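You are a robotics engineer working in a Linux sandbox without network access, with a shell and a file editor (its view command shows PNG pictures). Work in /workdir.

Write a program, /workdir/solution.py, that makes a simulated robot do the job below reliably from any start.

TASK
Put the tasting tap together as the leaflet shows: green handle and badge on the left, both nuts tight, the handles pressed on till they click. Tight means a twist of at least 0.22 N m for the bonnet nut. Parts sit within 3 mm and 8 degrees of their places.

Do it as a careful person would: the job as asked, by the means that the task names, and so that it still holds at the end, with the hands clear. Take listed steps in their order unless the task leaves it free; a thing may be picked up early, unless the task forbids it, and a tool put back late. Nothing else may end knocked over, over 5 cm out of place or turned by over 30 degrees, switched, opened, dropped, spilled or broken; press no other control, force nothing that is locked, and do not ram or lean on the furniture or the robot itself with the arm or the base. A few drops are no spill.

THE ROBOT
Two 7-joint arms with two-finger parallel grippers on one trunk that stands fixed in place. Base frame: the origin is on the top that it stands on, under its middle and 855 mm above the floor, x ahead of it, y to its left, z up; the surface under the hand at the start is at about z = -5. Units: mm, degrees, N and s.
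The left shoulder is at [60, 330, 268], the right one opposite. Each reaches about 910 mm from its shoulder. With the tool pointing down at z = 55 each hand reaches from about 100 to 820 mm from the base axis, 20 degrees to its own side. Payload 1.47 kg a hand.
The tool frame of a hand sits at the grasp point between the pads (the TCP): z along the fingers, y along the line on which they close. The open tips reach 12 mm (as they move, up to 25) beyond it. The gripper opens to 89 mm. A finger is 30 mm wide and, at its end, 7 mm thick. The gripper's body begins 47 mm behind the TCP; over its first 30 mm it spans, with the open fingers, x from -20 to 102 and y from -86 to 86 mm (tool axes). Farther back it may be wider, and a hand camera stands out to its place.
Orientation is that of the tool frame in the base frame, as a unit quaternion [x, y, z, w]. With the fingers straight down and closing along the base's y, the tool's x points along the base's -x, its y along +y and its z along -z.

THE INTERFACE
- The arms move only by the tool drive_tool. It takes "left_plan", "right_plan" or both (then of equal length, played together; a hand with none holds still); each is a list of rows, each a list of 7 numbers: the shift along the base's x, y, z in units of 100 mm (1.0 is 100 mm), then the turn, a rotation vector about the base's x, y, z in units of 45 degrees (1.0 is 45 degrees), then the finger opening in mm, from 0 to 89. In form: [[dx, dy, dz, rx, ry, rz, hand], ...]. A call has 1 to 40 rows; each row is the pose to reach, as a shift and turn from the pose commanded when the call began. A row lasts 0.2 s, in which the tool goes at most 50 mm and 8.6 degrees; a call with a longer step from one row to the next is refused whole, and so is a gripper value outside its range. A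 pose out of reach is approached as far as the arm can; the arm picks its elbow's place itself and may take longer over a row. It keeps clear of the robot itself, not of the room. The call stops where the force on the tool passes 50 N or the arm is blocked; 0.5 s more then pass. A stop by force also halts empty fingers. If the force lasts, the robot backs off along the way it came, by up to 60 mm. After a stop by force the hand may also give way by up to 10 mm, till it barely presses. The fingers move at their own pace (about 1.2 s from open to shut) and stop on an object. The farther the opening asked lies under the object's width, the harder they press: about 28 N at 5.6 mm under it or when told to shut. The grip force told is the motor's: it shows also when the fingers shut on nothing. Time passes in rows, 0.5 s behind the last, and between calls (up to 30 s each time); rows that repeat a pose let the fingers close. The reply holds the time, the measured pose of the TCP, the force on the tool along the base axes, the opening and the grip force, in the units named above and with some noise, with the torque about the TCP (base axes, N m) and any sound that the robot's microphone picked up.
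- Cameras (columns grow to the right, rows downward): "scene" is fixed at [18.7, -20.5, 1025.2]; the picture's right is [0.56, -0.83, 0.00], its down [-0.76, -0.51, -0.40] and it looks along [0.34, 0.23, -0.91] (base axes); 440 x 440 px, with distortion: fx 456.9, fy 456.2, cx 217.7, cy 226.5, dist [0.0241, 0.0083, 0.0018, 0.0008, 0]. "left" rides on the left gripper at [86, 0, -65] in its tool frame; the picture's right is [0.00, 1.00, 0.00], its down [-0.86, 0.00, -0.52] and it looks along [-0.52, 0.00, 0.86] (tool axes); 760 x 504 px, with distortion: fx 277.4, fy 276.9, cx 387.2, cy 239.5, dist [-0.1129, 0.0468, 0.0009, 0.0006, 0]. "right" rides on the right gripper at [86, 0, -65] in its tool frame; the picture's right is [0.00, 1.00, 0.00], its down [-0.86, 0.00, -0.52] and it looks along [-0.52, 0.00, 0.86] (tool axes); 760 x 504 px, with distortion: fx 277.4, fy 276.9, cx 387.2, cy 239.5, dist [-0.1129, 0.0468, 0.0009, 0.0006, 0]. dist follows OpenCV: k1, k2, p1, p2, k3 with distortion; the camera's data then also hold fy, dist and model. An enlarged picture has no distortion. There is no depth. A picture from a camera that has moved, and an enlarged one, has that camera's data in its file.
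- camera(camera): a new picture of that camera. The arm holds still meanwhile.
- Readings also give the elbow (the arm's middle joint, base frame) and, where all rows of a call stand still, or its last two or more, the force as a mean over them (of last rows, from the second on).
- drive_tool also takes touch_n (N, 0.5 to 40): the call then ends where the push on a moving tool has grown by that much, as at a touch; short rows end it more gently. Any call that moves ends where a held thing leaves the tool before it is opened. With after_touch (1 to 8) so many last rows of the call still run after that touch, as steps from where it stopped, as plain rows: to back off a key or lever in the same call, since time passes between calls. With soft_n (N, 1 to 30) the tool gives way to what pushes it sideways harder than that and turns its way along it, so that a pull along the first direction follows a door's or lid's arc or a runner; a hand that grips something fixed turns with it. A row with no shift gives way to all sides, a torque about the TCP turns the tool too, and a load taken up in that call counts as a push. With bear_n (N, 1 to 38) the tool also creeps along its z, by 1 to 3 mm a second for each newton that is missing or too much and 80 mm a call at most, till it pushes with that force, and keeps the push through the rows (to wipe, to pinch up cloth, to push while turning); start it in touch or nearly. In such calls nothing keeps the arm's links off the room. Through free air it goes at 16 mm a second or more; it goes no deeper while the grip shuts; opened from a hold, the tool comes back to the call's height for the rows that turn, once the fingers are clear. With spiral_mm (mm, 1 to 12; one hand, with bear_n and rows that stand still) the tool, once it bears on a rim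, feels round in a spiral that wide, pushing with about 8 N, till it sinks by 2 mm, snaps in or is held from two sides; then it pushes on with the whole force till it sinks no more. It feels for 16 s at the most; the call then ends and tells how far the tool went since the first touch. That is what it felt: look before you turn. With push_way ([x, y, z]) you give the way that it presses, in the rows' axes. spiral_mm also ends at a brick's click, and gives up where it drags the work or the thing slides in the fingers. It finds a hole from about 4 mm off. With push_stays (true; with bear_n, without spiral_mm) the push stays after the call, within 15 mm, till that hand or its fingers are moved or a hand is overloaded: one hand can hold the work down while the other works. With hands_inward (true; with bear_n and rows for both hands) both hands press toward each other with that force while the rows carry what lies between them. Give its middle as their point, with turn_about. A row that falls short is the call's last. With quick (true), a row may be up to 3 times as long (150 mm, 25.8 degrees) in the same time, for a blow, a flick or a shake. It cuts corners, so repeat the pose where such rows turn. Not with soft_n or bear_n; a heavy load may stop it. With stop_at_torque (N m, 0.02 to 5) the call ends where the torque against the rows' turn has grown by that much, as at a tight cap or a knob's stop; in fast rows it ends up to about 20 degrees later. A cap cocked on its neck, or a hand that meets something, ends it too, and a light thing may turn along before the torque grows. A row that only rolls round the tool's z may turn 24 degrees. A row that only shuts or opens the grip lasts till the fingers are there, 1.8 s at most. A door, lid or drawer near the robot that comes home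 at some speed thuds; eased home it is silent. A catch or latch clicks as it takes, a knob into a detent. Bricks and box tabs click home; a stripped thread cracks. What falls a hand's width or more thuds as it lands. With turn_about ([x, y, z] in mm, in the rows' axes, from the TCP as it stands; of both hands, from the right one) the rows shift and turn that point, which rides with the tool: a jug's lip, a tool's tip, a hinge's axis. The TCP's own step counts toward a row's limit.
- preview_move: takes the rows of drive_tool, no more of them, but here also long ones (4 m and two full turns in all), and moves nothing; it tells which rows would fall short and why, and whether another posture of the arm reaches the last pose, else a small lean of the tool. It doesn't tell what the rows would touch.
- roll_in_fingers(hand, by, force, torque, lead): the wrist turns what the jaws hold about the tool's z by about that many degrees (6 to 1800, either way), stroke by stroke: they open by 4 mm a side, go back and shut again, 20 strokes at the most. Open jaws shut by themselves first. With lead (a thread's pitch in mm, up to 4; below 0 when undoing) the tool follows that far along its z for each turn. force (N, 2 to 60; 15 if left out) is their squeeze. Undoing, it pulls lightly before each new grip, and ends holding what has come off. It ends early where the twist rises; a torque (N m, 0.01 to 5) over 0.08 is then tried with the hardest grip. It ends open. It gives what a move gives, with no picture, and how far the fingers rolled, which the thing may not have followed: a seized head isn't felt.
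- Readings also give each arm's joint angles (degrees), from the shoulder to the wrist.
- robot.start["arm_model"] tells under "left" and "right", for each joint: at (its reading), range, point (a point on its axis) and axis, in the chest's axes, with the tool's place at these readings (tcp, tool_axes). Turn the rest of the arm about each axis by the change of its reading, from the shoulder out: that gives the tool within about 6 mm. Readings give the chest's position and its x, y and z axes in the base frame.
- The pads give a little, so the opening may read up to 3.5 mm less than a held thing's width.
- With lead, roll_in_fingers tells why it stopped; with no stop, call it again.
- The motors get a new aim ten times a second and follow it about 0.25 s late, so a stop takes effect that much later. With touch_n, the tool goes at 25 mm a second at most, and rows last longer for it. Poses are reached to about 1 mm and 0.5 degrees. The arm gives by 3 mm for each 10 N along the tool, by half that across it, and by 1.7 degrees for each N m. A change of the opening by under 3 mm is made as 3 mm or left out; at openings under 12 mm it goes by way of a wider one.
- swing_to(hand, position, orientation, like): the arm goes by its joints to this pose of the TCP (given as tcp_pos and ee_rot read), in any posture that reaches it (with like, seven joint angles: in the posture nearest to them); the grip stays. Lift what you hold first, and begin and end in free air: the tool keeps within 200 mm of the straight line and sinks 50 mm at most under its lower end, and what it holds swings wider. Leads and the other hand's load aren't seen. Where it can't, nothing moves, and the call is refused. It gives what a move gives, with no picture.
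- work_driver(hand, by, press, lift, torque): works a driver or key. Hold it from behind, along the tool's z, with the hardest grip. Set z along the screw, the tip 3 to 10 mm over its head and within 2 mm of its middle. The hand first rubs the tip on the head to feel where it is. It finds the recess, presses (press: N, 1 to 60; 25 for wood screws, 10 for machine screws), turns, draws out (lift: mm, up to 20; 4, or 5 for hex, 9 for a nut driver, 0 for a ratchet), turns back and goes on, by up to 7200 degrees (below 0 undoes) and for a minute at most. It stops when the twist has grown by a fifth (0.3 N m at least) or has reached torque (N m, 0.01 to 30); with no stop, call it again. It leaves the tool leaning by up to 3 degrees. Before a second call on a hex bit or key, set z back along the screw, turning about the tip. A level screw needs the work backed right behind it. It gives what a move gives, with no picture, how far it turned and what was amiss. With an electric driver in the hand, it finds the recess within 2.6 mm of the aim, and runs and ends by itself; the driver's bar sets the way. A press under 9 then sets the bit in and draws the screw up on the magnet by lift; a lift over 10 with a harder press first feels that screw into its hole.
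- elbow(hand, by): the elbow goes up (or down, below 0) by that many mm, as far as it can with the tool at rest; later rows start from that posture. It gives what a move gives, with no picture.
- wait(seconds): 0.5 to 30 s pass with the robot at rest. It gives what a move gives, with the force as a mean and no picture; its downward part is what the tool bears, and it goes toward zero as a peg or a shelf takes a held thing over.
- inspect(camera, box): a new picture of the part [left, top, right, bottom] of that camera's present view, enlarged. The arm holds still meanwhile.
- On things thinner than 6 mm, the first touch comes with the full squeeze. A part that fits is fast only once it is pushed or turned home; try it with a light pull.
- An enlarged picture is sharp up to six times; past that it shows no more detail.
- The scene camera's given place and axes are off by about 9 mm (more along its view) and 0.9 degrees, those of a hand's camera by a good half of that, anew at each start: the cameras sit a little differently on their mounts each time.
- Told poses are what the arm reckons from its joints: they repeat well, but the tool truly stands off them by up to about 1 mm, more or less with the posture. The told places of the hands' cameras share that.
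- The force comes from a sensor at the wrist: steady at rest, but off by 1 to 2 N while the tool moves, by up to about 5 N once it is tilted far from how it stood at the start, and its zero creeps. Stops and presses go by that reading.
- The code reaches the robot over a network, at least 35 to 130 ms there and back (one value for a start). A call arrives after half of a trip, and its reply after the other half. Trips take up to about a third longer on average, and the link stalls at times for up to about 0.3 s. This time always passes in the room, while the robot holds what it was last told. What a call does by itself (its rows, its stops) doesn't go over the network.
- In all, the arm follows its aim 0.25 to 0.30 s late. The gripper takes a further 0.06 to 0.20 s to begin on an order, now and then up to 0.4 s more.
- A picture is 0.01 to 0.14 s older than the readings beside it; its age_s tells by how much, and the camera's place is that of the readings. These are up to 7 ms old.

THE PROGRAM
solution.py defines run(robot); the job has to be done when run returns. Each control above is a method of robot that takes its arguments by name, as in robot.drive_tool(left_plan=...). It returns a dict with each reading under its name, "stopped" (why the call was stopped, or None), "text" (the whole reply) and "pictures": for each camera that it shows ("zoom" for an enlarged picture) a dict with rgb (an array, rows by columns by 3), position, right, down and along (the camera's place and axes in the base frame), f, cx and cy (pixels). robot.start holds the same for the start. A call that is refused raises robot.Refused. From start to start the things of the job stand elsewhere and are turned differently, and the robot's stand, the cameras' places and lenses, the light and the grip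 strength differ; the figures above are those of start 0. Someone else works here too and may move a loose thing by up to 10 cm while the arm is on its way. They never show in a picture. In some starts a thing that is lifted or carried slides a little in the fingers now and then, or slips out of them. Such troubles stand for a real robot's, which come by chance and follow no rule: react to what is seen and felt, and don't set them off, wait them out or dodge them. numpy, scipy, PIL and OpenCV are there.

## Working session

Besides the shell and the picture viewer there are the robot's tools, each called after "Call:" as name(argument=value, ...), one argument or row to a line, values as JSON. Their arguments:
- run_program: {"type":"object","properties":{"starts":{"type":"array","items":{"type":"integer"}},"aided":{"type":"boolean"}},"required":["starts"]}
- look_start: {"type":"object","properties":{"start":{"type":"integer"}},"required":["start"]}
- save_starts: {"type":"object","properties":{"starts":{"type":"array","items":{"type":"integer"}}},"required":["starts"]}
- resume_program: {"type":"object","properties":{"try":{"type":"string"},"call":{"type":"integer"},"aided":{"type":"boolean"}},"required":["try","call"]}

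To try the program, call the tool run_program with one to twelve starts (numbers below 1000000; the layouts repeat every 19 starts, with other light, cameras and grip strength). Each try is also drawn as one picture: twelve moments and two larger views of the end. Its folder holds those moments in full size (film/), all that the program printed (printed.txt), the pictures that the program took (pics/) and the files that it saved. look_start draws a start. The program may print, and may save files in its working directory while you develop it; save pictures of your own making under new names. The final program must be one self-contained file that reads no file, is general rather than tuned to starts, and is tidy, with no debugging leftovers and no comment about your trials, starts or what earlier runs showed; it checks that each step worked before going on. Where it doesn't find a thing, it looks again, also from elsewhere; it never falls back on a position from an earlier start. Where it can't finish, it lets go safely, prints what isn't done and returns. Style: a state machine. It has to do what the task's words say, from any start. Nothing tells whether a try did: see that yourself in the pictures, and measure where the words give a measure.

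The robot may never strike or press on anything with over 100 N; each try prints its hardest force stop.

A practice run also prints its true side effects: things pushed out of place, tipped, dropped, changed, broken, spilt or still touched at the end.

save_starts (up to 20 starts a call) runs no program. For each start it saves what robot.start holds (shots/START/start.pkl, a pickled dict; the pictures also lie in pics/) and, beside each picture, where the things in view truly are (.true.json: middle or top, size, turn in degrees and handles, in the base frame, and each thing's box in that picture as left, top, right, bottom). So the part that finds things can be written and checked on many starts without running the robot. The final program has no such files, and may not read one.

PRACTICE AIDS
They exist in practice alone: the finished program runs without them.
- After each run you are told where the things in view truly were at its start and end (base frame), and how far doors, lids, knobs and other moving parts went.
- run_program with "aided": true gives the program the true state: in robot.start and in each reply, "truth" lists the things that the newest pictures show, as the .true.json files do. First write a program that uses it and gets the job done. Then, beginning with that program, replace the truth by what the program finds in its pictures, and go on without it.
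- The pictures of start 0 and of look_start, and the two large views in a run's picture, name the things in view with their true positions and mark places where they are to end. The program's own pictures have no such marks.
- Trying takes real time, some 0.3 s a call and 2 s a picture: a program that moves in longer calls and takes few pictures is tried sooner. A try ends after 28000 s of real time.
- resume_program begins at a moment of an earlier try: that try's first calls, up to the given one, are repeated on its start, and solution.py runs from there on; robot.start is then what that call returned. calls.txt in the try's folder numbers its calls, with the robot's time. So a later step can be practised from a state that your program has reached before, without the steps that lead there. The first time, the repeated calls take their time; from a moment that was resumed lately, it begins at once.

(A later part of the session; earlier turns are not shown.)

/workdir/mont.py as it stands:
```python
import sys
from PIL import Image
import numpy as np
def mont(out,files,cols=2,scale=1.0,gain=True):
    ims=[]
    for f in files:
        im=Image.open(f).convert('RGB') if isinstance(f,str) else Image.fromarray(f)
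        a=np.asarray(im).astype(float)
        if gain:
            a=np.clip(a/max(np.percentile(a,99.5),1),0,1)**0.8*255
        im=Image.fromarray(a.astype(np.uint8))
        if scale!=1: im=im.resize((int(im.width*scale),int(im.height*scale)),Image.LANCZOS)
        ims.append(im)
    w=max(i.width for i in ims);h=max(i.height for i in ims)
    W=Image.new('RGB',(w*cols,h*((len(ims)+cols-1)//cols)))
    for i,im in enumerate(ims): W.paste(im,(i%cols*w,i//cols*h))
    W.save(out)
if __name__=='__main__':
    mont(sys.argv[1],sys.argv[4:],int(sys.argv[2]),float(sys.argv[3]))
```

Call:
run_program(
  starts=[0],
  aided=true,
)

```text
start 0: the program ran to its end; ended at 37 s after 56 calls; force stops 0; side effects: none; picture: runs/005_start0/film.png
truly, at the start (base frame, mm): drip grid middle [430.0, 403.0, 19.0], turned -86.0 degrees; tap lever middle [326.0, 452.0, 41.0], turned -86.0 degrees; seal ring middle [242.0, 446.0, 19.0], turned -86.0 degrees; tap badge middle [460.0, -76.0, 36.0], turned -86.0 degrees; tap lever middle [332.0, 362.0, 41.0], turned -86.0 degrees; seal ring middle [247.0, 356.0, 19.0], turned -86.0 degrees; tap badge middle [455.0, 9.0, 36.0], turned -86.0 degrees; bonnet nut middle [301.0, -11.0, 14.0], turned -118.0 degrees; tap handle middle [360.0, -82.0, 46.0], turned -86.0 degrees; bonnet nut middle [287.0, -103.0, 14.0], turned -176.0 degrees; tap handle middle [355.0, 2.0, 46.0], turned -86.0 degrees; tap tower middle [354.0, 173.0, 106.0], turned -86.0 degrees; crown cap middle [510.0, -281.0, 268.0], turned -48.0 degrees; right curtain middle [127.0, 763.0, 353.0], slid to 644.6 (shut 0.0, open 806.0); blue work board middle [349.0, 172.0, 12.0], turned -86.0 degrees; beer bottle middle [510.0, -281.0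, 132.0], turned -48.0 degrees
truly, at the end (base frame, mm): drip grid middle [430.0, 403.0, 19.0], turned -86.0 degrees; tap lever middle [326.0, 452.0, 41.0], turned -86.0 degrees; seal ring middle [242.0, 446.0, 19.0], turned -86.0 degrees; tap badge middle [460.0, -76.0, 36.0], turned -86.0 degrees; tap lever middle [332.0, 362.0, 41.0], turned -86.0 degrees; seal ring middle [247.0, 356.0, 19.0], turned -86.0 degrees; tap badge middle [455.0, 9.0, 36.0], turned -86.0 degrees; bonnet nut middle [301.0, -11.0, 14.0], turned -118.0 degrees; tap handle middle [360.0, -82.0, 46.0], turned -86.0 degrees; bonnet nut middle [287.0, -103.0, 14.0], turned -176.0 degrees; tap handle middle [355.0, 2.0, 46.0], turned -86.0 degrees; crown cap middle [412.0, -295.0, 268.0], turned -72.0 degrees; tap tower middle [354.0, 173.0, 106.0], turned -86.0 degrees; blue work board middle [349.0, 172.0, 12.0], turned -86.0 degrees; ring pull middle [304.0, -354.0, 158.0], turned to -0.0 degrees (shut 0.0, open 85.0); crown cap middle [450.0, -428.0, 268.0], turned -94.0 degrees
truly, parts that move: right curtain slides from 0 (shut) to 806 (open) mm: 644.6 at the start, 644.6 to 644.6 on the way, 644.6 at the end; ring pull turns from 0 (shut) to 85 (open) degrees: -0 at the start, -0 to -0 on the way, -0 at the end
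360.0, -50.0] [-15.  -18.3 -28.7]
m3 [-30.5, -62.1, 49.8, 137.7, 34.2, 85.1, 49.6] [340.0, -60.0] [-15.5 -18.5 -28.4]
m4 [-8.5, -70.6, 41.0, 153.1, 33.2, 70.9, 13.4] [290.0, -140.0] [-15.3 -18.2 -28.6]
{'stopped': None, 'text': 'every row is in reach', 'every row is in reach': '', 'truth': [{'name': 'drip grid', 'centre': [430.0, 403.0, 19.0], 'size': [168.0, 74.0, 30.0], 'yaw': -86.0, 'tilt': 0, 'foot_top_z': [4.0, 34.0]}, {'name': 'tap lever', 'centre': [326.0, 452.0, 41.0], 'size': [13.0, 13.0, 75.0], 'yaw': -86.0, 'tilt': 0, 'foot_top_z': [4.0, 79.0]}, {'name': 'seal ring', 'centre': [242.0, 446.0, 19.0], 'size': [20.0, 19.0, 6.0], 'yaw': -86.0, 'tilt': 0, 'foot_top_z': [16.0, 22.0]}, {'name': 'tap badge', 'centre': [460.0, -76.0, 36.0], 'size': [47.0, 8.0, 64.0], 'yaw': -86.0, 'tilt': 0, 'foot_top_z': [4.0, 68.0]}, {'name': 'tap lever', 'centre': [332.0, 362.0, 41.0], 'size': [13.0, 13.0, 75.0], 'yaw': -86.0, 'tilt': 0, 'foot_top_z': [4.0, 79.0]}, {'name': 'seal ring', 'centre': [247.0, 356.0, 19.0], 'size': [20.0, 19.0, 6.0], 'yaw': -86.0, 'tilt': 0, 'foot_top_z': [16.0, 22.0]}, {'name': 'tap badge', 'centre': [455.0, 9.0, 36.0], 'size': [47.0, 8.0, 64.0], 'yaw': -86.0, 'tilt': 0, 'foot_top_z': [4.0, 68.0]}, {'name': 'bonnet nut', 'centre': [301.0, -11.0, 14.0], 'size': [35.0, 34.0, 20.0], 'yaw': -118.0, 'tilt': 0, 'foot_top_z': [4.0, 24.0]}, {'name': 'tap handle', 'centre': [360.0, -82.0, 46.0], 'size': [27.0, 27.0, 84.0], 'yaw': -86.0, 'tilt': 0, 'foot_top_z': [4.0, 88.0]}, {'name': 'bonnet nut', 'centre': [287.0, -103.0, 14.0], 'size': [35.0, 34.0, 20.0], 'yaw': -176.0, 'tilt': 0, 'foot_top_z': [4.0, 24.0]}, {'name': 'tap handle', 'centre': [355.0, 2.0, 46.0], 'size': [27.0, 27.0, 84.0], 'yaw': -86.0, 'tilt': 0, 'foot_top_z': [4.0, 88.0]}, {'name': 'tap tower',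 'centre': [354.0, 173.0, 106.0], 'size': [200.0, 200.0, 204.0], 'yaw': -86.0, 'tilt': 0, 'foot_top_z': [4.0, 208.0]}, {'name': 'crown cap', 'centre': [510.0, -281.0, 268.0], 'size': [31.0, 29.0, 6.0], 'yaw': -48.0, 'tilt': 0, 'foot_top_z': [265.0, 271.0]}, {'name': 'blue work board', 'centre': [349.0, 172.0, 12.0], 'size': [680.0, 320.0, 35.0], 'yaw': -86.0, 'tilt': 0, 'foot_top_z': [-5.0, 30.0]}, {'name': 'beer bottle', 'centre': [413.0, -295.0, 132.0], 'size': [73.0, 73.0, 275.0], 'yaw': -72.0, 'tilt': 0, 'foot_top_z': [-5.0, 269.0]}, {'name': 'crown cap', 'centre': [620.0, -345.0, 268.0], 'size': [31.0, 29.0, 6.0], 'yaw': -74.0, 'tilt': 0, 'foot_top_z': [265.0, 271.0]}], 'pictures': {}}
```

```bash
cd /workdir/runs/005_start0; cut -c1-600 printed.txt | head -20; python3 ../../mont.py ../../pics/m3.png 4 0.55 k?.png m?.png
```

```text
k0 [-46.0, -15.4, 31.8, 144.1, 1.0, 79.6, 166.0] [350.0, -10.0] [ 0.2 -0.6  0. ]
k1 [-63.9, -57.0, 36.0, 163.9, 30.7, 81.4, 175.3] [360.0, 0.0] [ 0.7  0.1 -0.6]
k2 [-63.9, -57.0, 36.0, 163.8, 30.7, 81.4, 175.3] [360.0, 0.0] [-6.  25.2  2.7]
k3 [-63.9, -57.0, 36.0, 163.8, 30.7, 81.4, 175.3] [360.0, 0.0] [  8.8 -16.1   0.3]
k4 [-63.9, -57.0, 36.0, 163.8, 30.7, 81.4, 175.3] [360.0, 0.0] [-44.1  -7.9 -14.7]
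k5 [-63.9, -57.0, 36.0, 163.8, 30.7, 81.4, 175.3] [360.0, 0.0] [36.  -2.3 35.2]
k6 [-63.9, -57.0, 36.0, 163.8, 30.7, 81.4, 175.3] [360.0, 0.0] [-15.1 -18.  -28.8]
dict_keys(['stopped', 'text', 'taken', 'truth', 'pictures'])
m0 [-92.4, -110.6, 29.7, 129.3, 61.4, 149.3, 138.0] [0.0, -30.0] [-15.4 -18.5 -28.4]
m1 [-84.5, -97.1, 46.3, 114.8, 54.6, 137.7, 101.8] [340.0, -80.0] [-15.7 -18.7 -28.6]
m2 [-41.9, -62.4, 41.4, 142.9, 44.4, 93.8, 75.9] [360.0, -50.0] [-15.  -18.3 -28.7]
m3 [-30.5, -62.1, 49.8, 137.7, 34.2, 85.1, 49.6] [340.0, -60.0] [-15.5 -18.5 -28.4]
m4 [-8.5, -70.6, 41.0, 153.1, 33.2, 70.9, 13.4] [290.0, -140.0] [-15.3 -18.2 -28.6]
{'stopped': None, 'text': 'every row is in reach', 'every row is in reach': '', 'truth': [{'name': 'drip grid', 'centre': [430.0, 403.0, 19.0], 'size': [168.0, 74.0, 30.0], 'yaw': -86.0, 'tilt': 0, 'foot_top_z': [4.0, 34.0]}, {'name': 'tap lever', 'centre': [326.0, 452.0, 41.0], 'size': [13.0, 13.0, 75.0], 'yaw': -86.0, 'tilt': 0, 'foot_top_z': [4.0, 79.0]}, {'name': 'seal ring', 'centre': [242.0, 446.0, 19.0], 'size': [20.0, 19.0, 6.0], 'yaw': -86.0, 'tilt': 0, 'foot_top_z': [16.0, 22.0]}, {'name': 'tap badge', 'centre': [460.0, -76.0, 36.0], 'size': [47.0, 8.0, 64.0], 'yaw': -86.0, 'tilt': 0
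```

View /workdir/pics/m3.png

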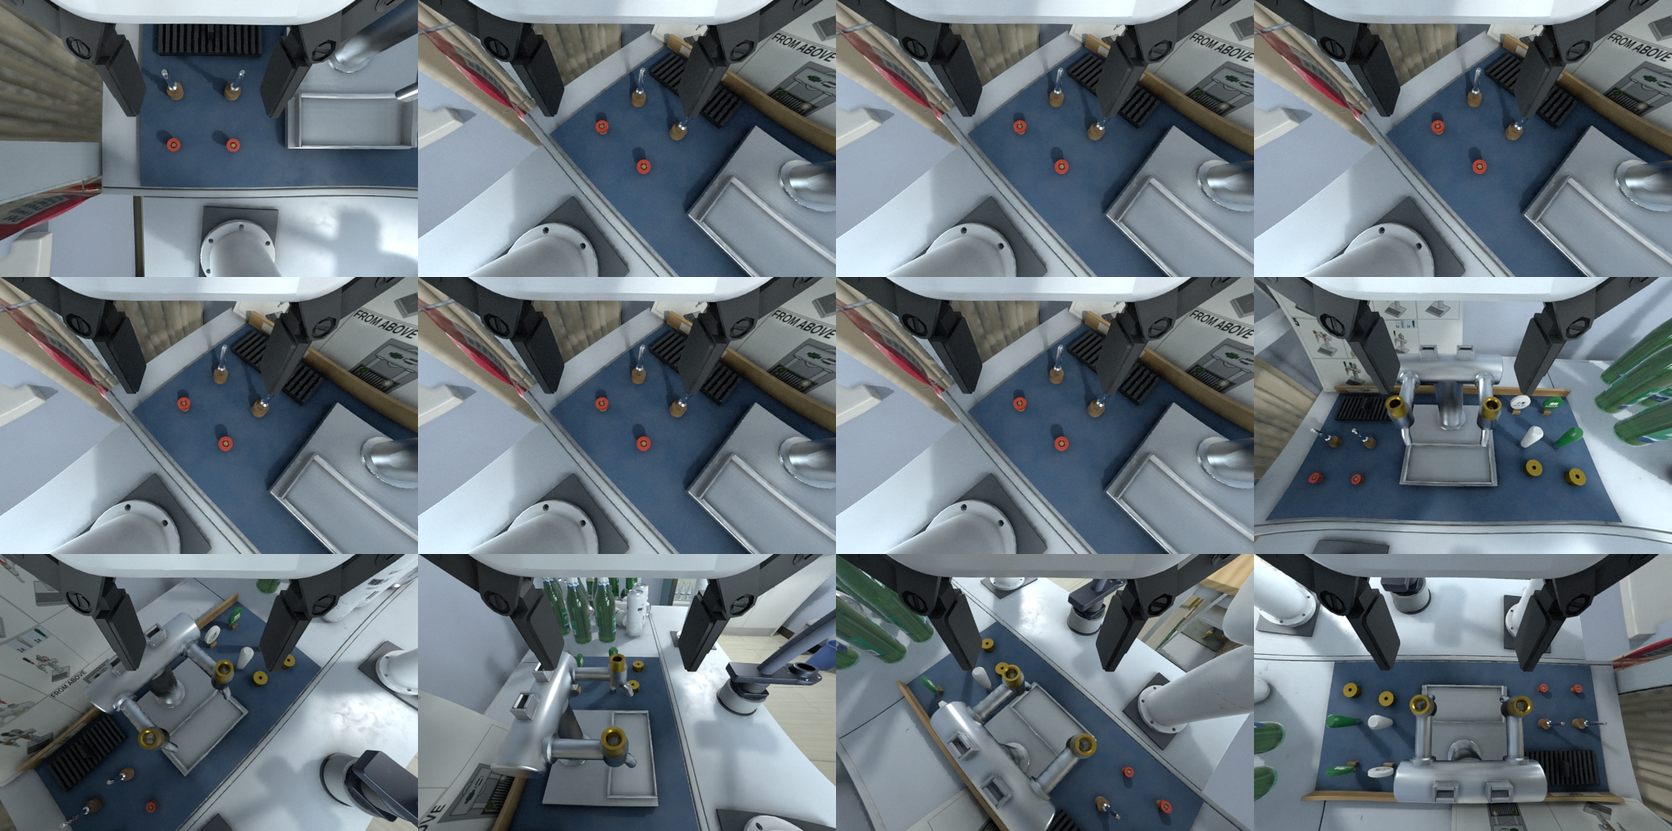

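```bash
cd /workdir
cat > dev/base1.py <<'E'
import numpy as np, cv2, pickle
from scipy.spatial.transform import Rotation as Rot
from PIL import Image
DOWN=Rot.from_quat([0,1,0,0])
def rz(d): return Rot.from_euler('z',d,degrees=True)
def ry(d): return Rot.from_euler('y',d,degrees=True)
def rx(d): return Rot.from_euler('x',d,degrees=True)
def wrap(a): return (a+180)%360-180
def orient(c,lean=(0,0,0)): return Rot.from_rotvec(lean,degrees=True)*rz(c-180)*DOWN
def split(R):
    z=R.apply([0,0,1]); ax=np.cross([0,0,-1],z); s=np.linalg.norm(ax)
    lean=ax/s*np.degrees(np.arctan2(s,-z[2])) if s>1e-9 else np.zeros(3)
    x=(Rot.from_rotvec(-lean,degrees=True)*R).apply([1,0,0])
    return np.degrees(np.arctan2(x[1],x[0])),lean
class B:
    def __init__(s,robot):
        s.r=robot; s.last=robot.start
        s.w={h:min(89,s.last[h+'_width']) for h in('left','right')}
    def p(s,h): return np.array(s.last[h+'_tcp_pos'],float)
    def R(s,h): return Rot.from_quat(s.last[h+'_ee_rot'])
    def bearing(s,h,p,R):
        w=p-R.apply([0,0,250])-[60,330 if h=='left' else -330,0]
        return np.degrees(np.arctan2(w[1],w[0]))
    def move(s,h,p=None,R=None,w=None,step=45,hold=0,**k):
        p0,R0=s.p(h),s.R(h)
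        p=p0 if p is None else np.array(p,float); R=R0 if R is None else R; w=s.w[h] if w is None else w
        c0,l0=split(R0); c1,l1=split(R)
        g=s.bearing(h,p0,R0)+s.last[h+'_joint angles'][6]*(1 if h=='left' else -1)
        c0=g+wrap(c0-g); b=s.bearing(h,p,R); c1=b+wrap(c1-b)
        n=int(max(1,np.ceil(np.linalg.norm(p-p0)/step),np.ceil((abs(c1-c0)+np.linalg.norm(l1-l0))/8.3)))
        poses=[(p0+(p-p0)*i/n,orient(c0+(c1-c0)*i/n,l0+(l1-l0)*i/n)) for i in range(1,n+1)]
        poses+=[poses[-1]]*hold
        while poses:
            part,poses=poses[:20],poses[20:]
            rows=[list((a-p0)/100)+list((r*R0.inv()).as_rotvec(degrees=True)/45)+[w] for a,r in part]
            o=s.r.drive_tool(**{h+'_plan':rows},**k); s.last=o; p0,R0=part[-1]
            if o['stopped']: print('stop',o['stopped']); break
        s.w[h]=w
        e=s.p(h)-p; er=(s.R(h)*R.inv()).as_rotvec(degrees=True)
        print(h,np.round(p),round(c1),'err',np.round(e,1),np.round(er,1),o[h+'_joint angles'],[l for l in o['text'].split('\n') if not l.startswith(('left','right','chest','time'))])
        return o
    def save(s,name,pic):
        pickle.dump(pic,open(name+'.pkl','wb')); Image.fromarray(pic['rgb'][::-1,::-1]).save(name+'.png')
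    def cam(s,h,name):
        o=s.r.camera(camera=h); s.save(name,o['pictures'][h]); return o
    def zoom(s,h,pic,P,half,name):
        u,v=proj(pic,P)
        o=s.r.inspect(camera=h,box=[int(u-half),int(v-half),int(u+half),int(v+half)]); s.save(name,o['pictures']['zoom']); return o
def proj(pic,P):
    d=np.array(P,float)-pic['position']; z=d@pic['along']; x=d@pic['right']/z; y=d@pic['down']/z
    k=pic.get('dist')
    if k is not None:
        r=x*x+y*y; g=1+k[0]*r+k[1]*r*r
        x,y=x*g+2*k[2]*x*y+k[3]*(r+2*x*x), y*g+k[2]*(r+2*y*y)+2*k[3]*x*y
    return pic['cx']+pic['f']*x, pic['cy']+pic.get('fy',pic['f'])*y
def look_pose(target,dist,yaw,pitch):
    R=rz(yaw)*ry(pitch-58.85)*DOWN
    al=R.apply([-0.5174,0,0.8557])
    return np.array(target)-al*dist-R.apply([86,0,-65]),R
E
cat dev/base1.py > solution.py; cat >> solution.py <<'E'
def run(robot):
    b=B(robot)
    T=np.array([354,173,4.]); W=lambda *p:T+rz(4).apply(p)
    G=np.array([380,-100,330.])
    b.move('right',G,orient(180))
    def view(h,name,tg,dist,yaw,pitch,zs):
        p,R=look_pose(W(*tg),dist,4+yaw,pitch)
        b.move(h,p,R,hold=2)
        o=b.cam(h,name); pic=o['pictures'][h]
        for n,P,half in zs: b.zoom(h,pic,W(*P),half,name+'_'+n)
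        return o
    p,R=look_pose(G+[0,0,60],420,-90,0)
    b.move('left',p,R,hold=2)
    pic=b.cam('left','g')['pictures']['left']
    b.zoom('left',pic,G+[0,0,100],105,'g_side')
    b.move('right',G,orient(90)); b.zoom('left',pic,G+[0,0,100],105,'g_open')
    b.move('right',w=30,hold=4); b.zoom('left',pic,G+[0,0,60],70,'g_30')
    b.move('right',w=0,hold=4); b.zoom('left',pic,G+[0,0,60],70,'g_0')
    b.move('right',G,orient(180)); b.zoom('left',pic,G+[0,0,60],70,'g_side0')
    b.move('right',[350,-200,400],orient(150))
    b.move('left',W(0,235,330),orient(90))
    rings=[('r0',(-95,190,15),42),('r1',(-95,280,15),42)]
    for i,(d,yaw,pitch) in enumerate([(230,-20,80),(200,-50,60),(230,-90,60),(230,-135,80),(250,-180,60),(200,-180,90),(260,-235,70)]):
        o=view('left',f'k{i}',(-95,235,15),d,yaw,pitch,rings)
    b.move('left',W(0,235,330),orient(0))
    taps=[('t0',(-50,57,170),42),('t1',(-50,-57,170),42),('s',(50,0,200),60)]
    for i,(d,yaw,pitch) in enumerate([(230,-240,70),(220,-180,80),(220,-135,65),(220,-90,90),(220,-60,60)]):
        view('left',f'm{i}',(-20,0,170),d,yaw,pitch,taps)
    view('left','s',(-30,0,110),400,-90,20,[('tower',(0,0,110),95),('tap',(-50,57,140),50),('tray',(-50,40,20),50)])
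    b.move('left',W(-30,300,330),orient(90))
    b.move('right',W(-30,-100,380),orient(180))
    view('right','f',(-50,0,110),250,0,35,[('tower',(-50,0,90),120)])
E
```

```text
(no output)
```

Call:
run_program(
  starts=[0],
  aided=true,
)

```text
start 0: the program ran to its end; ended at 78 s after 78 calls; force stops 1, the hardest at 50 N; side effects: none; picture: runs/006_start0/film.png
truly, at the start (base frame, mm): drip grid middle [430.0, 403.0, 19.0], turned -86.0 degrees; tap lever middle [326.0, 452.0, 41.0], turned -86.0 degrees; seal ring middle [242.0, 446.0, 19.0], turned -86.0 degrees; tap badge middle [460.0, -76.0, 36.0], turned -86.0 degrees; tap lever middle [332.0, 362.0, 41.0], turned -86.0 degrees; seal ring middle [247.0, 356.0, 19.0], turned -86.0 degrees; tap badge middle [455.0, 9.0, 36.0], turned -86.0 degrees; bonnet nut middle [301.0, -11.0, 14.0], turned -118.0 degrees; tap handle middle [360.0, -82.0, 46.0], turned -86.0 degrees; bonnet nut middle [287.0, -103.0, 14.0], turned -176.0 degrees; tap handle middle [355.0, 2.0, 46.0], turned -86.0 degrees; tap tower middle [354.0, 173.0, 106.0], turned -86.0 degrees; crown cap middle [510.0, -281.0, 268.0], turned -48.0 degrees; right curtain middle [127.0, 763.0, 353.0], slid to 644.6 (shut 0.0, open 806.0); blue work board middle [349.0, 172.0, 12.0], turned -86.0 degrees; beer bottle middle [510.0, -281.0, 132.0], turned -48.0 degrees
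truly, at the end (base frame, mm): drip grid middle [430.0, 403.0, 19.0], turned -86.0 degrees; tap lever middle [326.0, 452.0, 41.0], turned -86.0 degrees; seal ring middle [242.0, 446.0, 19.0], turned -86.0 degrees; tap badge middle [460.0, -76.0, 36.0], turned -86.0 degrees; tap lever middle [332.0, 362.0, 41.0], turned -86.0 degrees; seal ring middle [247.0, 356.0, 19.0], turned -86.0 degrees; tap badge middle [455.0, 9.0, 36.0], turned -86.0 degrees; bonnet nut middle [301.0, -11.0, 14.0], turned -118.0 degrees; tap handle middle [360.0, -82.0, 46.0], turned -86.0 degrees; bonnet nut middle [287.0, -103.0, 14.0], turned -176.0 degrees; tap handle middle [355.0, 2.0, 46.0], turned -86.0 degrees; tap tower middle [354.0, 173.0, 106.0], turned -86.0 degrees; blue work board middle [349.0, 172.0, 12.0], turned -86.0 degrees; tap leaflet middle [597.0, 374.0, 127.0], turned -86.0 degrees; bean packet middle [141.0, 630.0, 55.0], turned -86.0 degrees; right curtain middle [127.0, 763.0, 353.0], slid to 644.6 (shut 0.0, open 806.0)
truly, parts that move: right curtain slides from 0 (shut) to 806 (open) mm: 644.6 at the start, 644.6 to 644.6 on the way, 644.6 at the end
-51.4, 181.1, -57.6, 99.6, 20.9] []
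left [254. 387. 183.] -51 err [-0.1  0.4 -0.2] [0.2 0.1 0.2] [38.7, -98.8, -48.5, 165.0, -46.9, 98.5, -22.9] []
left [338. 407. 334.] 0 err [ 0.5 -0.9  0.5] [ 0.2 -0.1  0.1] [49.7, -55.1, -37.9, 129.7, -30.8, 97.6, 21.2] []
stop stopped in row 9 (left hand): the arm was blocked (forearm on something outside); the commanded pose is now the measured one
left [338. 166. 310.] -56 err [-0.9 52.5  4.4] [ 1.4  3.3 11.4] [68.1, -52.8, -32.4, 138.6, -24.1, 81.5, 2.8] ['the left forearm leant on something, up to 40 N', 'stops so far: 1', 'stopped in row 9 (left hand): the arm was blocked (forearm on something outside); the commanded pose is now the measured one']
left [316. 170. 299.] 4 err [ 0.   0.5 -0.1] [-0.3 -0.1  0. ] [52.8, -50.3, -7.3, 149.7, -23.6, 68.1, 57.9] ['stops so far: 1']
left [344. 183. 300.] 49 err [-0.  -0.2 -0.1] [ 0.1  0.3 -0.1] [42.2, -32.4, -8.1, 134.7, -10.5, 77.5, 86.5] ['stops so far: 1']
left [337. 132. 294.] 94 err [-0.1  0.2  0.2] [-0.1 -0.1 -0.1] [38.8, -7.7, 9.7, 115.0, -17.4, 97.5, 143.6] ['stops so far: 1']
left [320. 193. 298.] 124 err [ 0.  -0.4 -0.2] [0.1 0.2 0.1] [32.1, -35.6, -2.8, 136.8, -2.2, 80.0, 154.3] ['stops so far: 1']
stop stopped in row 9 (left hand): the force on the tool passed its limit at 50 N (the readings are from after the stop); the commanded pose is now the measured one
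left [305. 438. 254.] 94 err [  3.4 -67.1  11. ] [10.3  4.9  5.9] [28.9, -58.6, -45.5, 146.1, -9.4, 80.8, 102.8] ['the left forearm leant on something, up to 20 N', 'stops so far: 2, the hardest at 50 N', 'stopped in row 9 (left hand): the force on the tool passed its limit at 50 N (the readings are from after the stop); the commanded pose is now the measured one']
stop stopped in row 3 (left hand): the arm was blocked; the commanded pose is now the measured one
left [303. 470. 334.] 90 err [  3.8 -80.  -57.5] [-23.4   0.3   9.2] [28.1, -57.7, -43.0, 143.3, -12.1, 83.8, 101.3] ['the left forearm leant on something, up to 85 N', 'stops so far: 3, the hardest at 50 N', 'stopped in row 3 (left hand): the arm was blocked; the commanded pose is now the measured one']
right [331.  71. 384.] 180 err [ 0.6 -0.4  0.7] [ 0.1 -0.2  0.1] [38.1, 2.3, 18.4, 88.6, -0.8, 89.0, -123.6] ['the left forearm leant on something, up to 8 N', 'stops so far: 3, the hardest at 50 N']
right [204. 163. 233.] 184 err [-0.8  0.6 -1.1] [-0.   0.2 -0. ] [51.5, 5.6, 32.3, 113.8, -30.5, 60.6, -85.5] ['stops so far: 3, the hardest at 50 N']
```

```bash
cd /workdir/runs/006_start0; cut -c1-200 printed.txt | head -17; python3 ../../mont.py ../../pics/m3.png 3 0.8 g.png g_side.png g_open.png g_30.png g_0.png g_side0.png
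```

```text
right [ 380. -100.  330.] 180 err [ 0.3  0.3 -0.2] [ 0.1  0.  -0.1] [31.1, -16.5, 3.9, 117.1, 1.2, 79.3, -145.3] []
left [380. 220. 430.] 90 err [ 0.2 -0.1 -0.3] [-0.   0.2  0.1] [-29.6, -27.4, 7.1, 125.5, 57.7, 105.4, 70.2] []
right [ 380. -100.  330.] 90 err [-0.7 -0.2  0.6] [0.1 0.1 0.2] [20.2, -17.1, 13.2, 117.0, 4.0, 79.7, -58.1] []
right [ 379. -100.  331.] 90 err [ 0.   0.  -0.1] [-0.1  0.1  0. ] [20.2, -17.0, 13.2, 117.0, 4.0, 79.7, -58.1] []
right [ 379. -100.  330.] 90 err [0. 0. 0.] [0. 0. 0.] [20.2, -17.0, 13.2, 117.0, 4.0, 79.7, -58.1] []
right [ 380. -100.  330.] 180 err [ 0.  -0.2  0. ] [0.  0.  0.1] [31.8, -16.6, 3.3, 117.2, 1.0, 79.4, -145.3] []
right [ 350. -200.  400.] 150 err [ 0.2 -0.3 -0.1] [ 0.3 -0.3 -0.2] [23.9, -29.2, 0.0, 116.0, 0.1, 92.8, -125.8] []
left [338. 407. 334.] 90 err [0.1 0.3 0.1] [-0.2 -0.1 -0. ] [-38.5, -39.2, 15.5, 131.9, 10.0, 86.2, 63.0] []
left [259. 396. 154.] 164 err [-0.6 -0.2  0.2] [-0.2  0.3 -0.3] [-56.6, -44.1, 45.6, 156.3, 16.5, 76.3, 132.2] []
left [232. 412. 125.] 134 err [ 0.6 -0.6 -0.1] [-0.1  0.1  0.2] [-42.1, -60.8, 22.0, 175.8, 19.8, 64.9, 94.4] []
left [241. 431. 151.] 94 err [-0.   0.5  0.2] [-0.2 -0.2  0.1] [-37.5, -56.6, 9.6, 171.4, 8.0, 64.4, 58.5] []
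left [232. 388. 154.] 49 err [-0.3 -0.5 -0.5] [ 0.2 -0.  -0.2] [48.8, -113.1, -33.0, 181.2, -55.9, 113.6, 89.2] []
left [283. 404. 169.] 4 err [ 0.1  0.2 -0.1] [-0.2 -0.   0.2] [57.4, -96.3, -53.7, 158.8, -58.3, 107.3, 43.6] []
left [203. 398. 119.] 4 err [39.3  2.8 24.7] [-0.9 14.3 -0. ] [17.9, -115.9, -51.4, 181.1, -57.6, 99.6, 20.9] []
left [254. 387. 183.] -51 err [-0.1  0.4 -0.2] [0.2 0.1 0.2] [38.7, -98.8, -48.5, 165.0, -46.9, 98.5, -22.9] []
left [338. 407. 334.] 0 err [ 0.5 -0.9  0.5] [ 0.2 -0.1  0.1] [49.7, -55.1, -37.9, 129.7, -30.8, 97.6, 21.2] []
stop stopped in row 9 (left hand): the arm was blocked (forearm on something outside); the commanded pose is now the measured one
```

View /workdir/pics/m3.png

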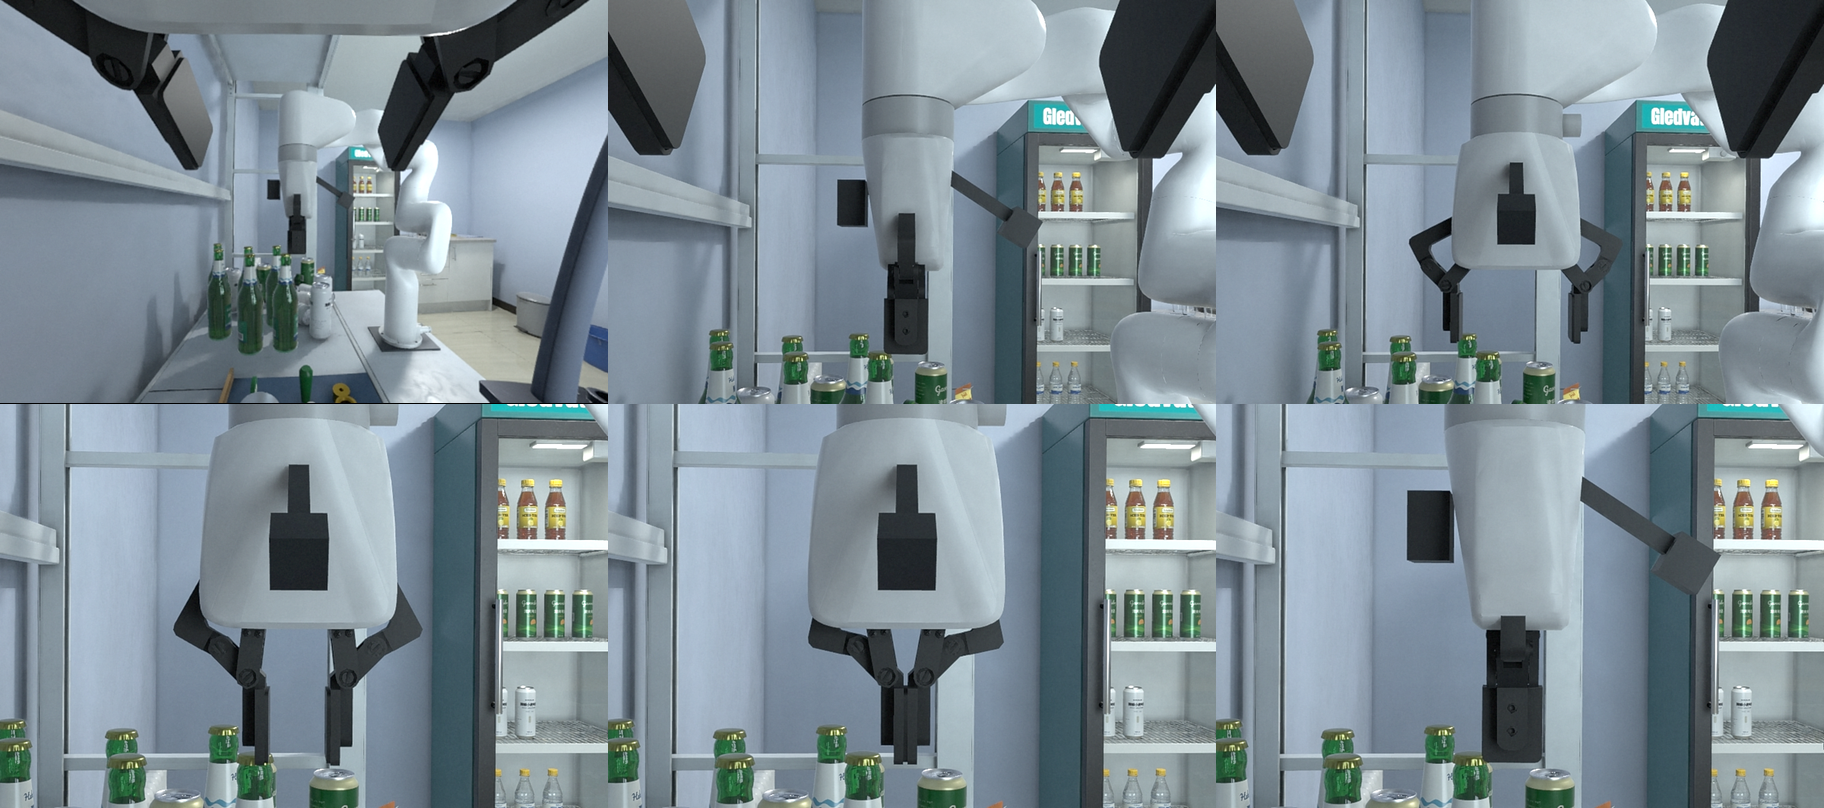

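View /workdir/runs/006_start0/film.png

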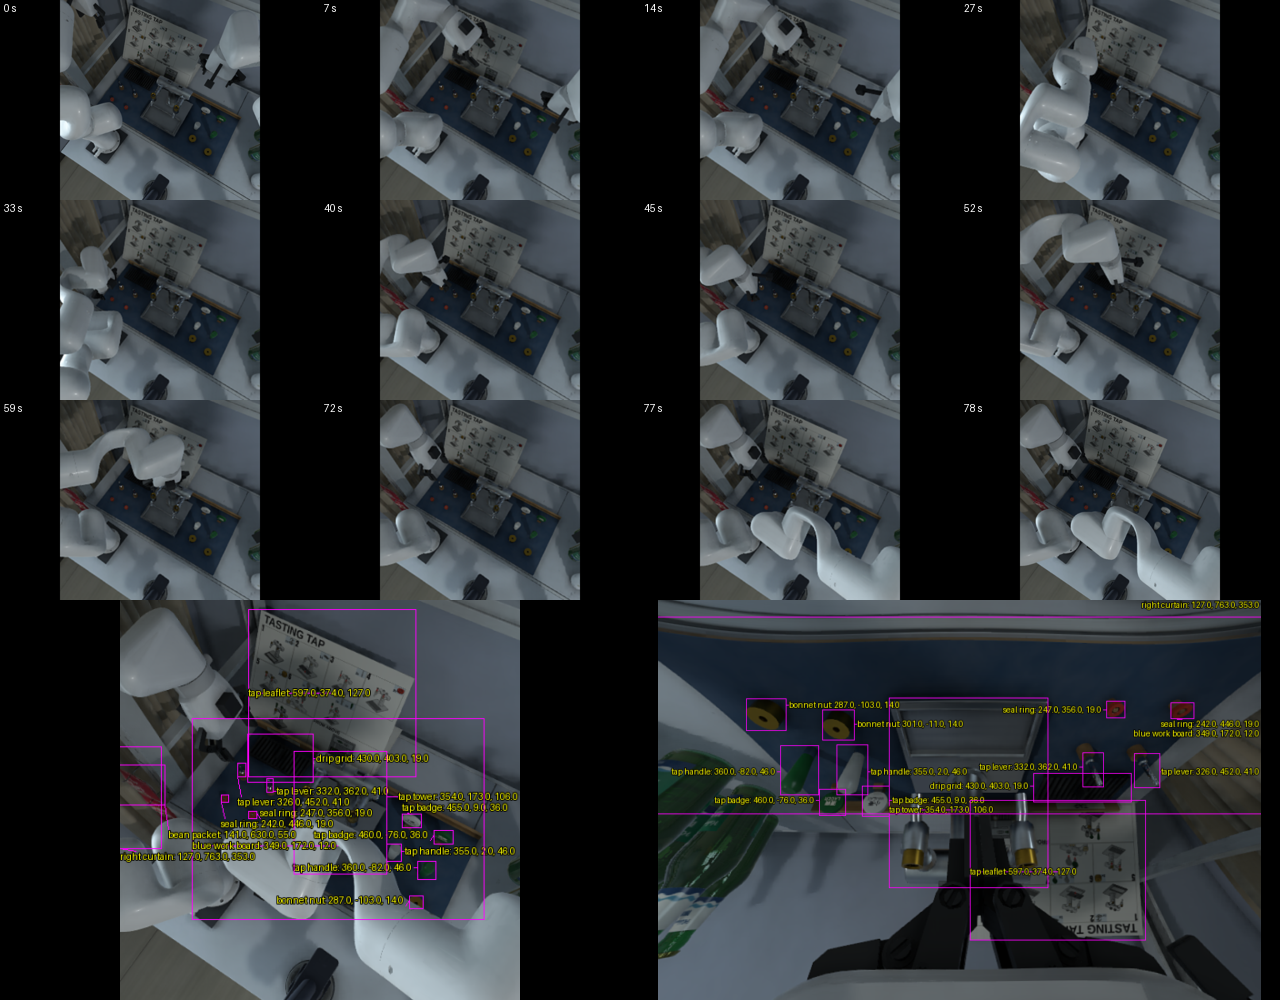

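```bash
cd /workdir; cat > dev/kin.py <<'E'
import numpy as np,pickle,json
from scipy.spatial.transform import Rotation as Rot
from scipy.optimize import least_squares
from base1 import *
class Kin:
    def __init__(s,start,h):
        m=start['arm_model'][h]; s.at=np.array(m['at']); s.rng=np.array(m['range']); c=np.array(start['chest position'])
        s.P=np.array(m['point'])+c; s.A=np.array(m['axis']); s.tcp=np.array(m['tcp'])+c; s.R=np.array(m['tool_axes']).T
    def fk(s,q):
        M=Rot.from_rotvec(s.A*np.radians(q-s.at)[:,None]).as_matrix()
        R=np.eye(3); t=np.zeros(3); P=[];A=[]
        for i in range(7):
            P.append(R@s.P[i]+t);A.append(R@s.A[i])
            t=t+R@(s.P[i]-M[i]@s.P[i]); R=R@M[i]
        return R@s.tcp+t,R@s.R,np.array(P),np.array(A)
    def ik(s,p,R,q0,w=0.02):
        def f(q):
            a,b,_,_=s.fk(q); return np.r_[a-p,Rot.from_matrix(b@R.as_matrix().T).as_rotvec()*200,w*(q-q0)]
        r=least_squares(f,np.clip(q0,s.rng[:,0]+3.1,s.rng[:,1]-3.1),bounds=(s.rng[:,0]+3,s.rng[:,1]-3))
        return r.x,np.linalg.norm(r.fun[:6])
def layout(s):
    T={}
    for c in ['scene','left','right']:
        for t in json.load(open(f'/workdir/shots/{s%19}/pics/000_{c}.true.json'))['things']: T[(t['name'],tuple(t['centre']))]=t
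    nom={'tap lever':[(-10,190),(-10,280)],'seal ring':[(-95,190),(-95,280)],'drip grid':[(90,225)],'tap badge':[(90,-170),(90,-255)],'tap tower':[(0,0)]}
    g=[t for t in T.values() if t['name']=='drip grid'][0]
    yaw=g['yaw']+90; c=np.array(g['centre'])-rz(yaw).apply([90,225,15])
    def f(x):
        r=[]
        for t in T.values():
            if t['name'] in nom:
                p=rz(-x[2]).apply(np.array(t['centre'])-[x[0],x[1],0])[:2]
                r+=list(min((p-n for n in nom[t['name']]),key=np.linalg.norm))
        return r
    x=least_squares(f,[c[0],c[1],yaw]).x
    return np.array([x[0],x[1],c[2]]),x[2],list(T.values())
if __name__=='__main__':
    np.set_printoptions(precision=1,suppress=True,linewidth=200)
    d=pickle.load(open('../shots/0/start.pkl','rb')); K=Kin(d,'left')
    for q in ([48.8, -113.1, -33.0, 181.2, -55.9, 113.6, 89.2],[-42.1, -60.8, 22.0, 175.8, 19.8, 64.9, 94.4],[68.1, -52.8, -32.4, 138.6, -24.1, 81.5, 2.8],[28.9, -58.6, -45.5, 146.1, -9.4, 80.8, 102.8]):
        p,R,P,A=K.fk(np.array(q)); print(p,'elbow',P[3],'wrist',P[5],np.linalg.norm(P[5]-P[0]),'tower frame',rz(-4).apply(P[[3,5]]-[354,173,4]))
    print(K.fk(np.zeros(7)))
    for s in range(19):
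        T,yaw,_=layout(s); o=f'{s} {T} {yaw:.1f} shoulders {rz(-yaw).apply([60,330,0]-T)[:2]} {rz(-yaw).apply([60,-330,0]-T)[:2]}'
        for P in ((-95,190,38),(-95,280,38),(-10,190,80)):
            p=T+rz(yaw).apply(P); v=p-[60,330,0]; b=np.degrees(np.arctan2(v[1],v[0]))
            for lean in range(0,45,4):
                q,e=K.ik(p,orient(b,rz(b).apply([0,lean,0])),np.array([-b,-30,0,160,0,60,0.]))
                if e<1:break
            o+=f' | r {np.hypot(*v[:2]):.0f} lean {lean} {np.round(q[[1,3,5]])}'
        print(o)
E
cd dev; python3 kin.py
```

```text
[231.6 387.7 153.1] elbow [-107.3  564.5  193.4] wrist [114.8 369.  382.6] 132.9430386808464 tower frame [[-432.9  422.7  189.4]
 [-225.   212.2  378.6]]
[233.  411.3 125.3] elbow [-98.8 159.7 453.3] wrist [178.7 359.  372.3] 160.692966850148 tower frame [[-452.7   18.4  449.3]
 [-161.9  197.7  368.3]]
[336.7 218.2 313.6] elbow [  9.1 532.1 480.4] wrist [265.9 302.2 547.4] 348.2156494191362 tower frame [[-319.   382.2  476.4]
 [ -78.8  135.   543.4]]
[309.  371.2 265. ] elbow [-124.   474.2  452. ] wrist [225.8 489.2 479.1] 312.1477454077859 tower frame [[-455.8  333.9  448. ]
 [-105.9  324.4  475.1]]
(array([ -41. ,  329.8, 1150.2]), array([[-1.,  0., -0.],
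       [-0., -1., -0.],
       [-0., -0.,  1.]]), array([[  60.1,  329.9,  267.9],
       [  60.1,  329.9,  267.9],
       [  60.1,  329.9,  560.9],
       [ 112.6,  329.9,  560.9],
       [  35.1,  329.9,  903.4],
       [  35.1,  329.9,  903.4],
       [ -41. ,  329.9, 1000.4]]), array([[ 0.,  0., -1.],
       [-0.,  1.,  0.],
       [-0., -0., -1.],
       [ 0.,  1.,  0.],
       [-0., -0., -1.],
       [ 0.,  1., -0.],
       [ 0.,  0., -1.]]))
0 [354.1 172.8   4. ] 3.6 shoulders [-283.6  175.6] [-325.5 -483.1] | r 189 lean 0 [-81. 178.  82.] | r 216 lean 0 [-32. 178.  34.] | r 274 lean 0 [-24. 167.  37.]
1 [344.5 171.6   6. ] 10.1 shoulders [-252.5  205.7] [-367.9 -444.1] | r 158 lean 8 [-71. 178.  78.] | r 174 lean 4 [-74. 178.  78.] | r 243 lean 0 [-33. 172.  41.]
2 [294.  88.   5.] 0.6 shoulders [-231.3  244.6] [-238.8 -415.4] | r 147 lean 8 [-109.  178.  115.] | r 141 lean 12 [-72. 178.  81.] | r 228 lean 0 [-37. 175.  42.]
3 [364.2 107.9   6. ] 12.7 shoulders [-247.7  283.8] [-393.4 -359.9] | r 179 lean 4 [-62. 178.  66.] | r 153 lean 8 [-86. 178.  92.] | r 256 lean 0 [-29. 170.  39.]
4 [392.2  73.   -1. ] 2.9 shoulders [-318.7  273.6] [-352.3 -385.6] | r 239 lean 0 [-20. 175.  25.] | r 224 lean 0 [-25. 178.  27.] | r 320 lean 0 [-13. 158.  34.]
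5 [367.3  76.5   0. ] 8.3 shoulders [-267.6  295. ] [-362.5 -358.1] | r 202 lean 0 [-46. 178.  47.] | r 173 lean 4 [-78. 178.  81.] | r 278 lean 0 [-22. 166.  36.]
6 [371.4  78.4   4. ] 9.1 shoulders [-267.5  297.9] [-372.2 -353.8] | r 203 lean 0 [-45. 178.  47.] | r 173 lean 4 [-77. 178.  80.] | r 279 lean 0 [-23. 166.  37.]
7 [328.7 215.2   0. ] 9.3 shoulders [-246.5  156.9] [-353.7 -494.3] | r 155 lean 8 [-81. 178.  87.] | r 195 lean 0 [-60. 178.  61.] | r 239 lean 0 [-33. 173.  39.]
8 [402.   29.8   7. ] -5.7 shoulders [-370.   264.8] [-304.7 -391.9] | r 285 lean 0 [-12. 166.  26.] | r 275 lean 0 [-14. 168.  26.] | r 368 lean 0 [ -5. 149.  36.]
9 [332.8  25.2   9. ] -7.3 shoulders [-309.3  267.7] [-225.5 -387. ] | r 228 lean 0 [-27. 177.  30.] | r 215 lean 0 [-34. 178.  36.] | r 309 lean 0 [-17. 160.  37.]
10 [403.  96.   6.] -0.2 shoulders [-343.9  232.7] [-341.4 -427.3] | r 253 lean 0 [-19. 172.  27.] | r 253 lean 0 [-19. 172.  27.] | r 337 lean 0 [-11. 155.  36.]
11 [379.4  86.9   0. ] 6.8 shoulders [-288.3  279.2] [-366.5 -376.1] | r 213 lean 0 [-33. 178.  35.] | r 193 lean 0 [-65. 178.  66.] | r 292 lean 0 [-19. 164.  35.]
12 [339.2  40.    5. ] -7.1 shoulders [-312.7  253.5] [-231.6 -401.5] | r 227 lean 0 [-26. 177.  28.] | r 219 lean 0 [-30. 178.  31.] | r 309 lean 0 [-16. 160.  36.]
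13 [372.1 -53.    2. ] -14.9 shoulders [-400.1  289.9] [-230.4 -348. ] | r 321 lean 0 [ -5. 159.  25.] | r 305 lean 0 [ -7. 162.  25.] | r 403 lean 0 [  2. 142.  36.]
14 [353.2 -29.2   7. ] -11.7 shoulders [-359.7  292.6] [-226.4 -353.8] | r 284 lean 0 [-13. 166.  26.] | r 265 lean 0 [-17. 170.  27.] | r 364 lean 0 [ -6. 149.  36.]
15 [329.2  92.6   6. ] 5.4 shoulders [-245.4  261.9] [-308.1 -395.1] | r 167 lean 4 [-102.  178.  105.] | r 152 lean 8 [-90. 178.  96.] | r 246 lean 0 [-32. 172.  40.]
16 [336.   64.9   2. ] -2.0 shoulders [-285.1  255.2] [-262.  -404.4] | r 201 lean 0 [-49. 178.  50.] | r 192 lean 0 [-71. 178.  72.] | r 283 lean 0 [-21. 165.  36.]
17 [372.4  78.3   7. ] 5.4 shoulders [-287.6  279.7] [-349.2 -377.4] | r 212 lean 0 [-36. 178.  37.] | r 193 lean 0 [-69. 178.  70.] | r 292 lean 0 [-20. 163.  37.]
18 [344.  168.7   6. ] 11.2 shoulders [-247.3  213.3] [-375.3 -434.1] | r 154 lean 8 [-83. 178.  89.] | r 166 lean 4 [-104.  178.  107.] | r 238 lean 0 [-34. 173.  41.]
```

```bash
cd /workdir/runs/006_start0; python3 ../../mont.py ../../pics/m3.png 3 0.7 m1_t0.png m1_s.png m2_t1.png m3_t0.png m4_t1.png m4_s.png s_tower.png s_tap.png f_tower.png
```

```text
(no output)
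```

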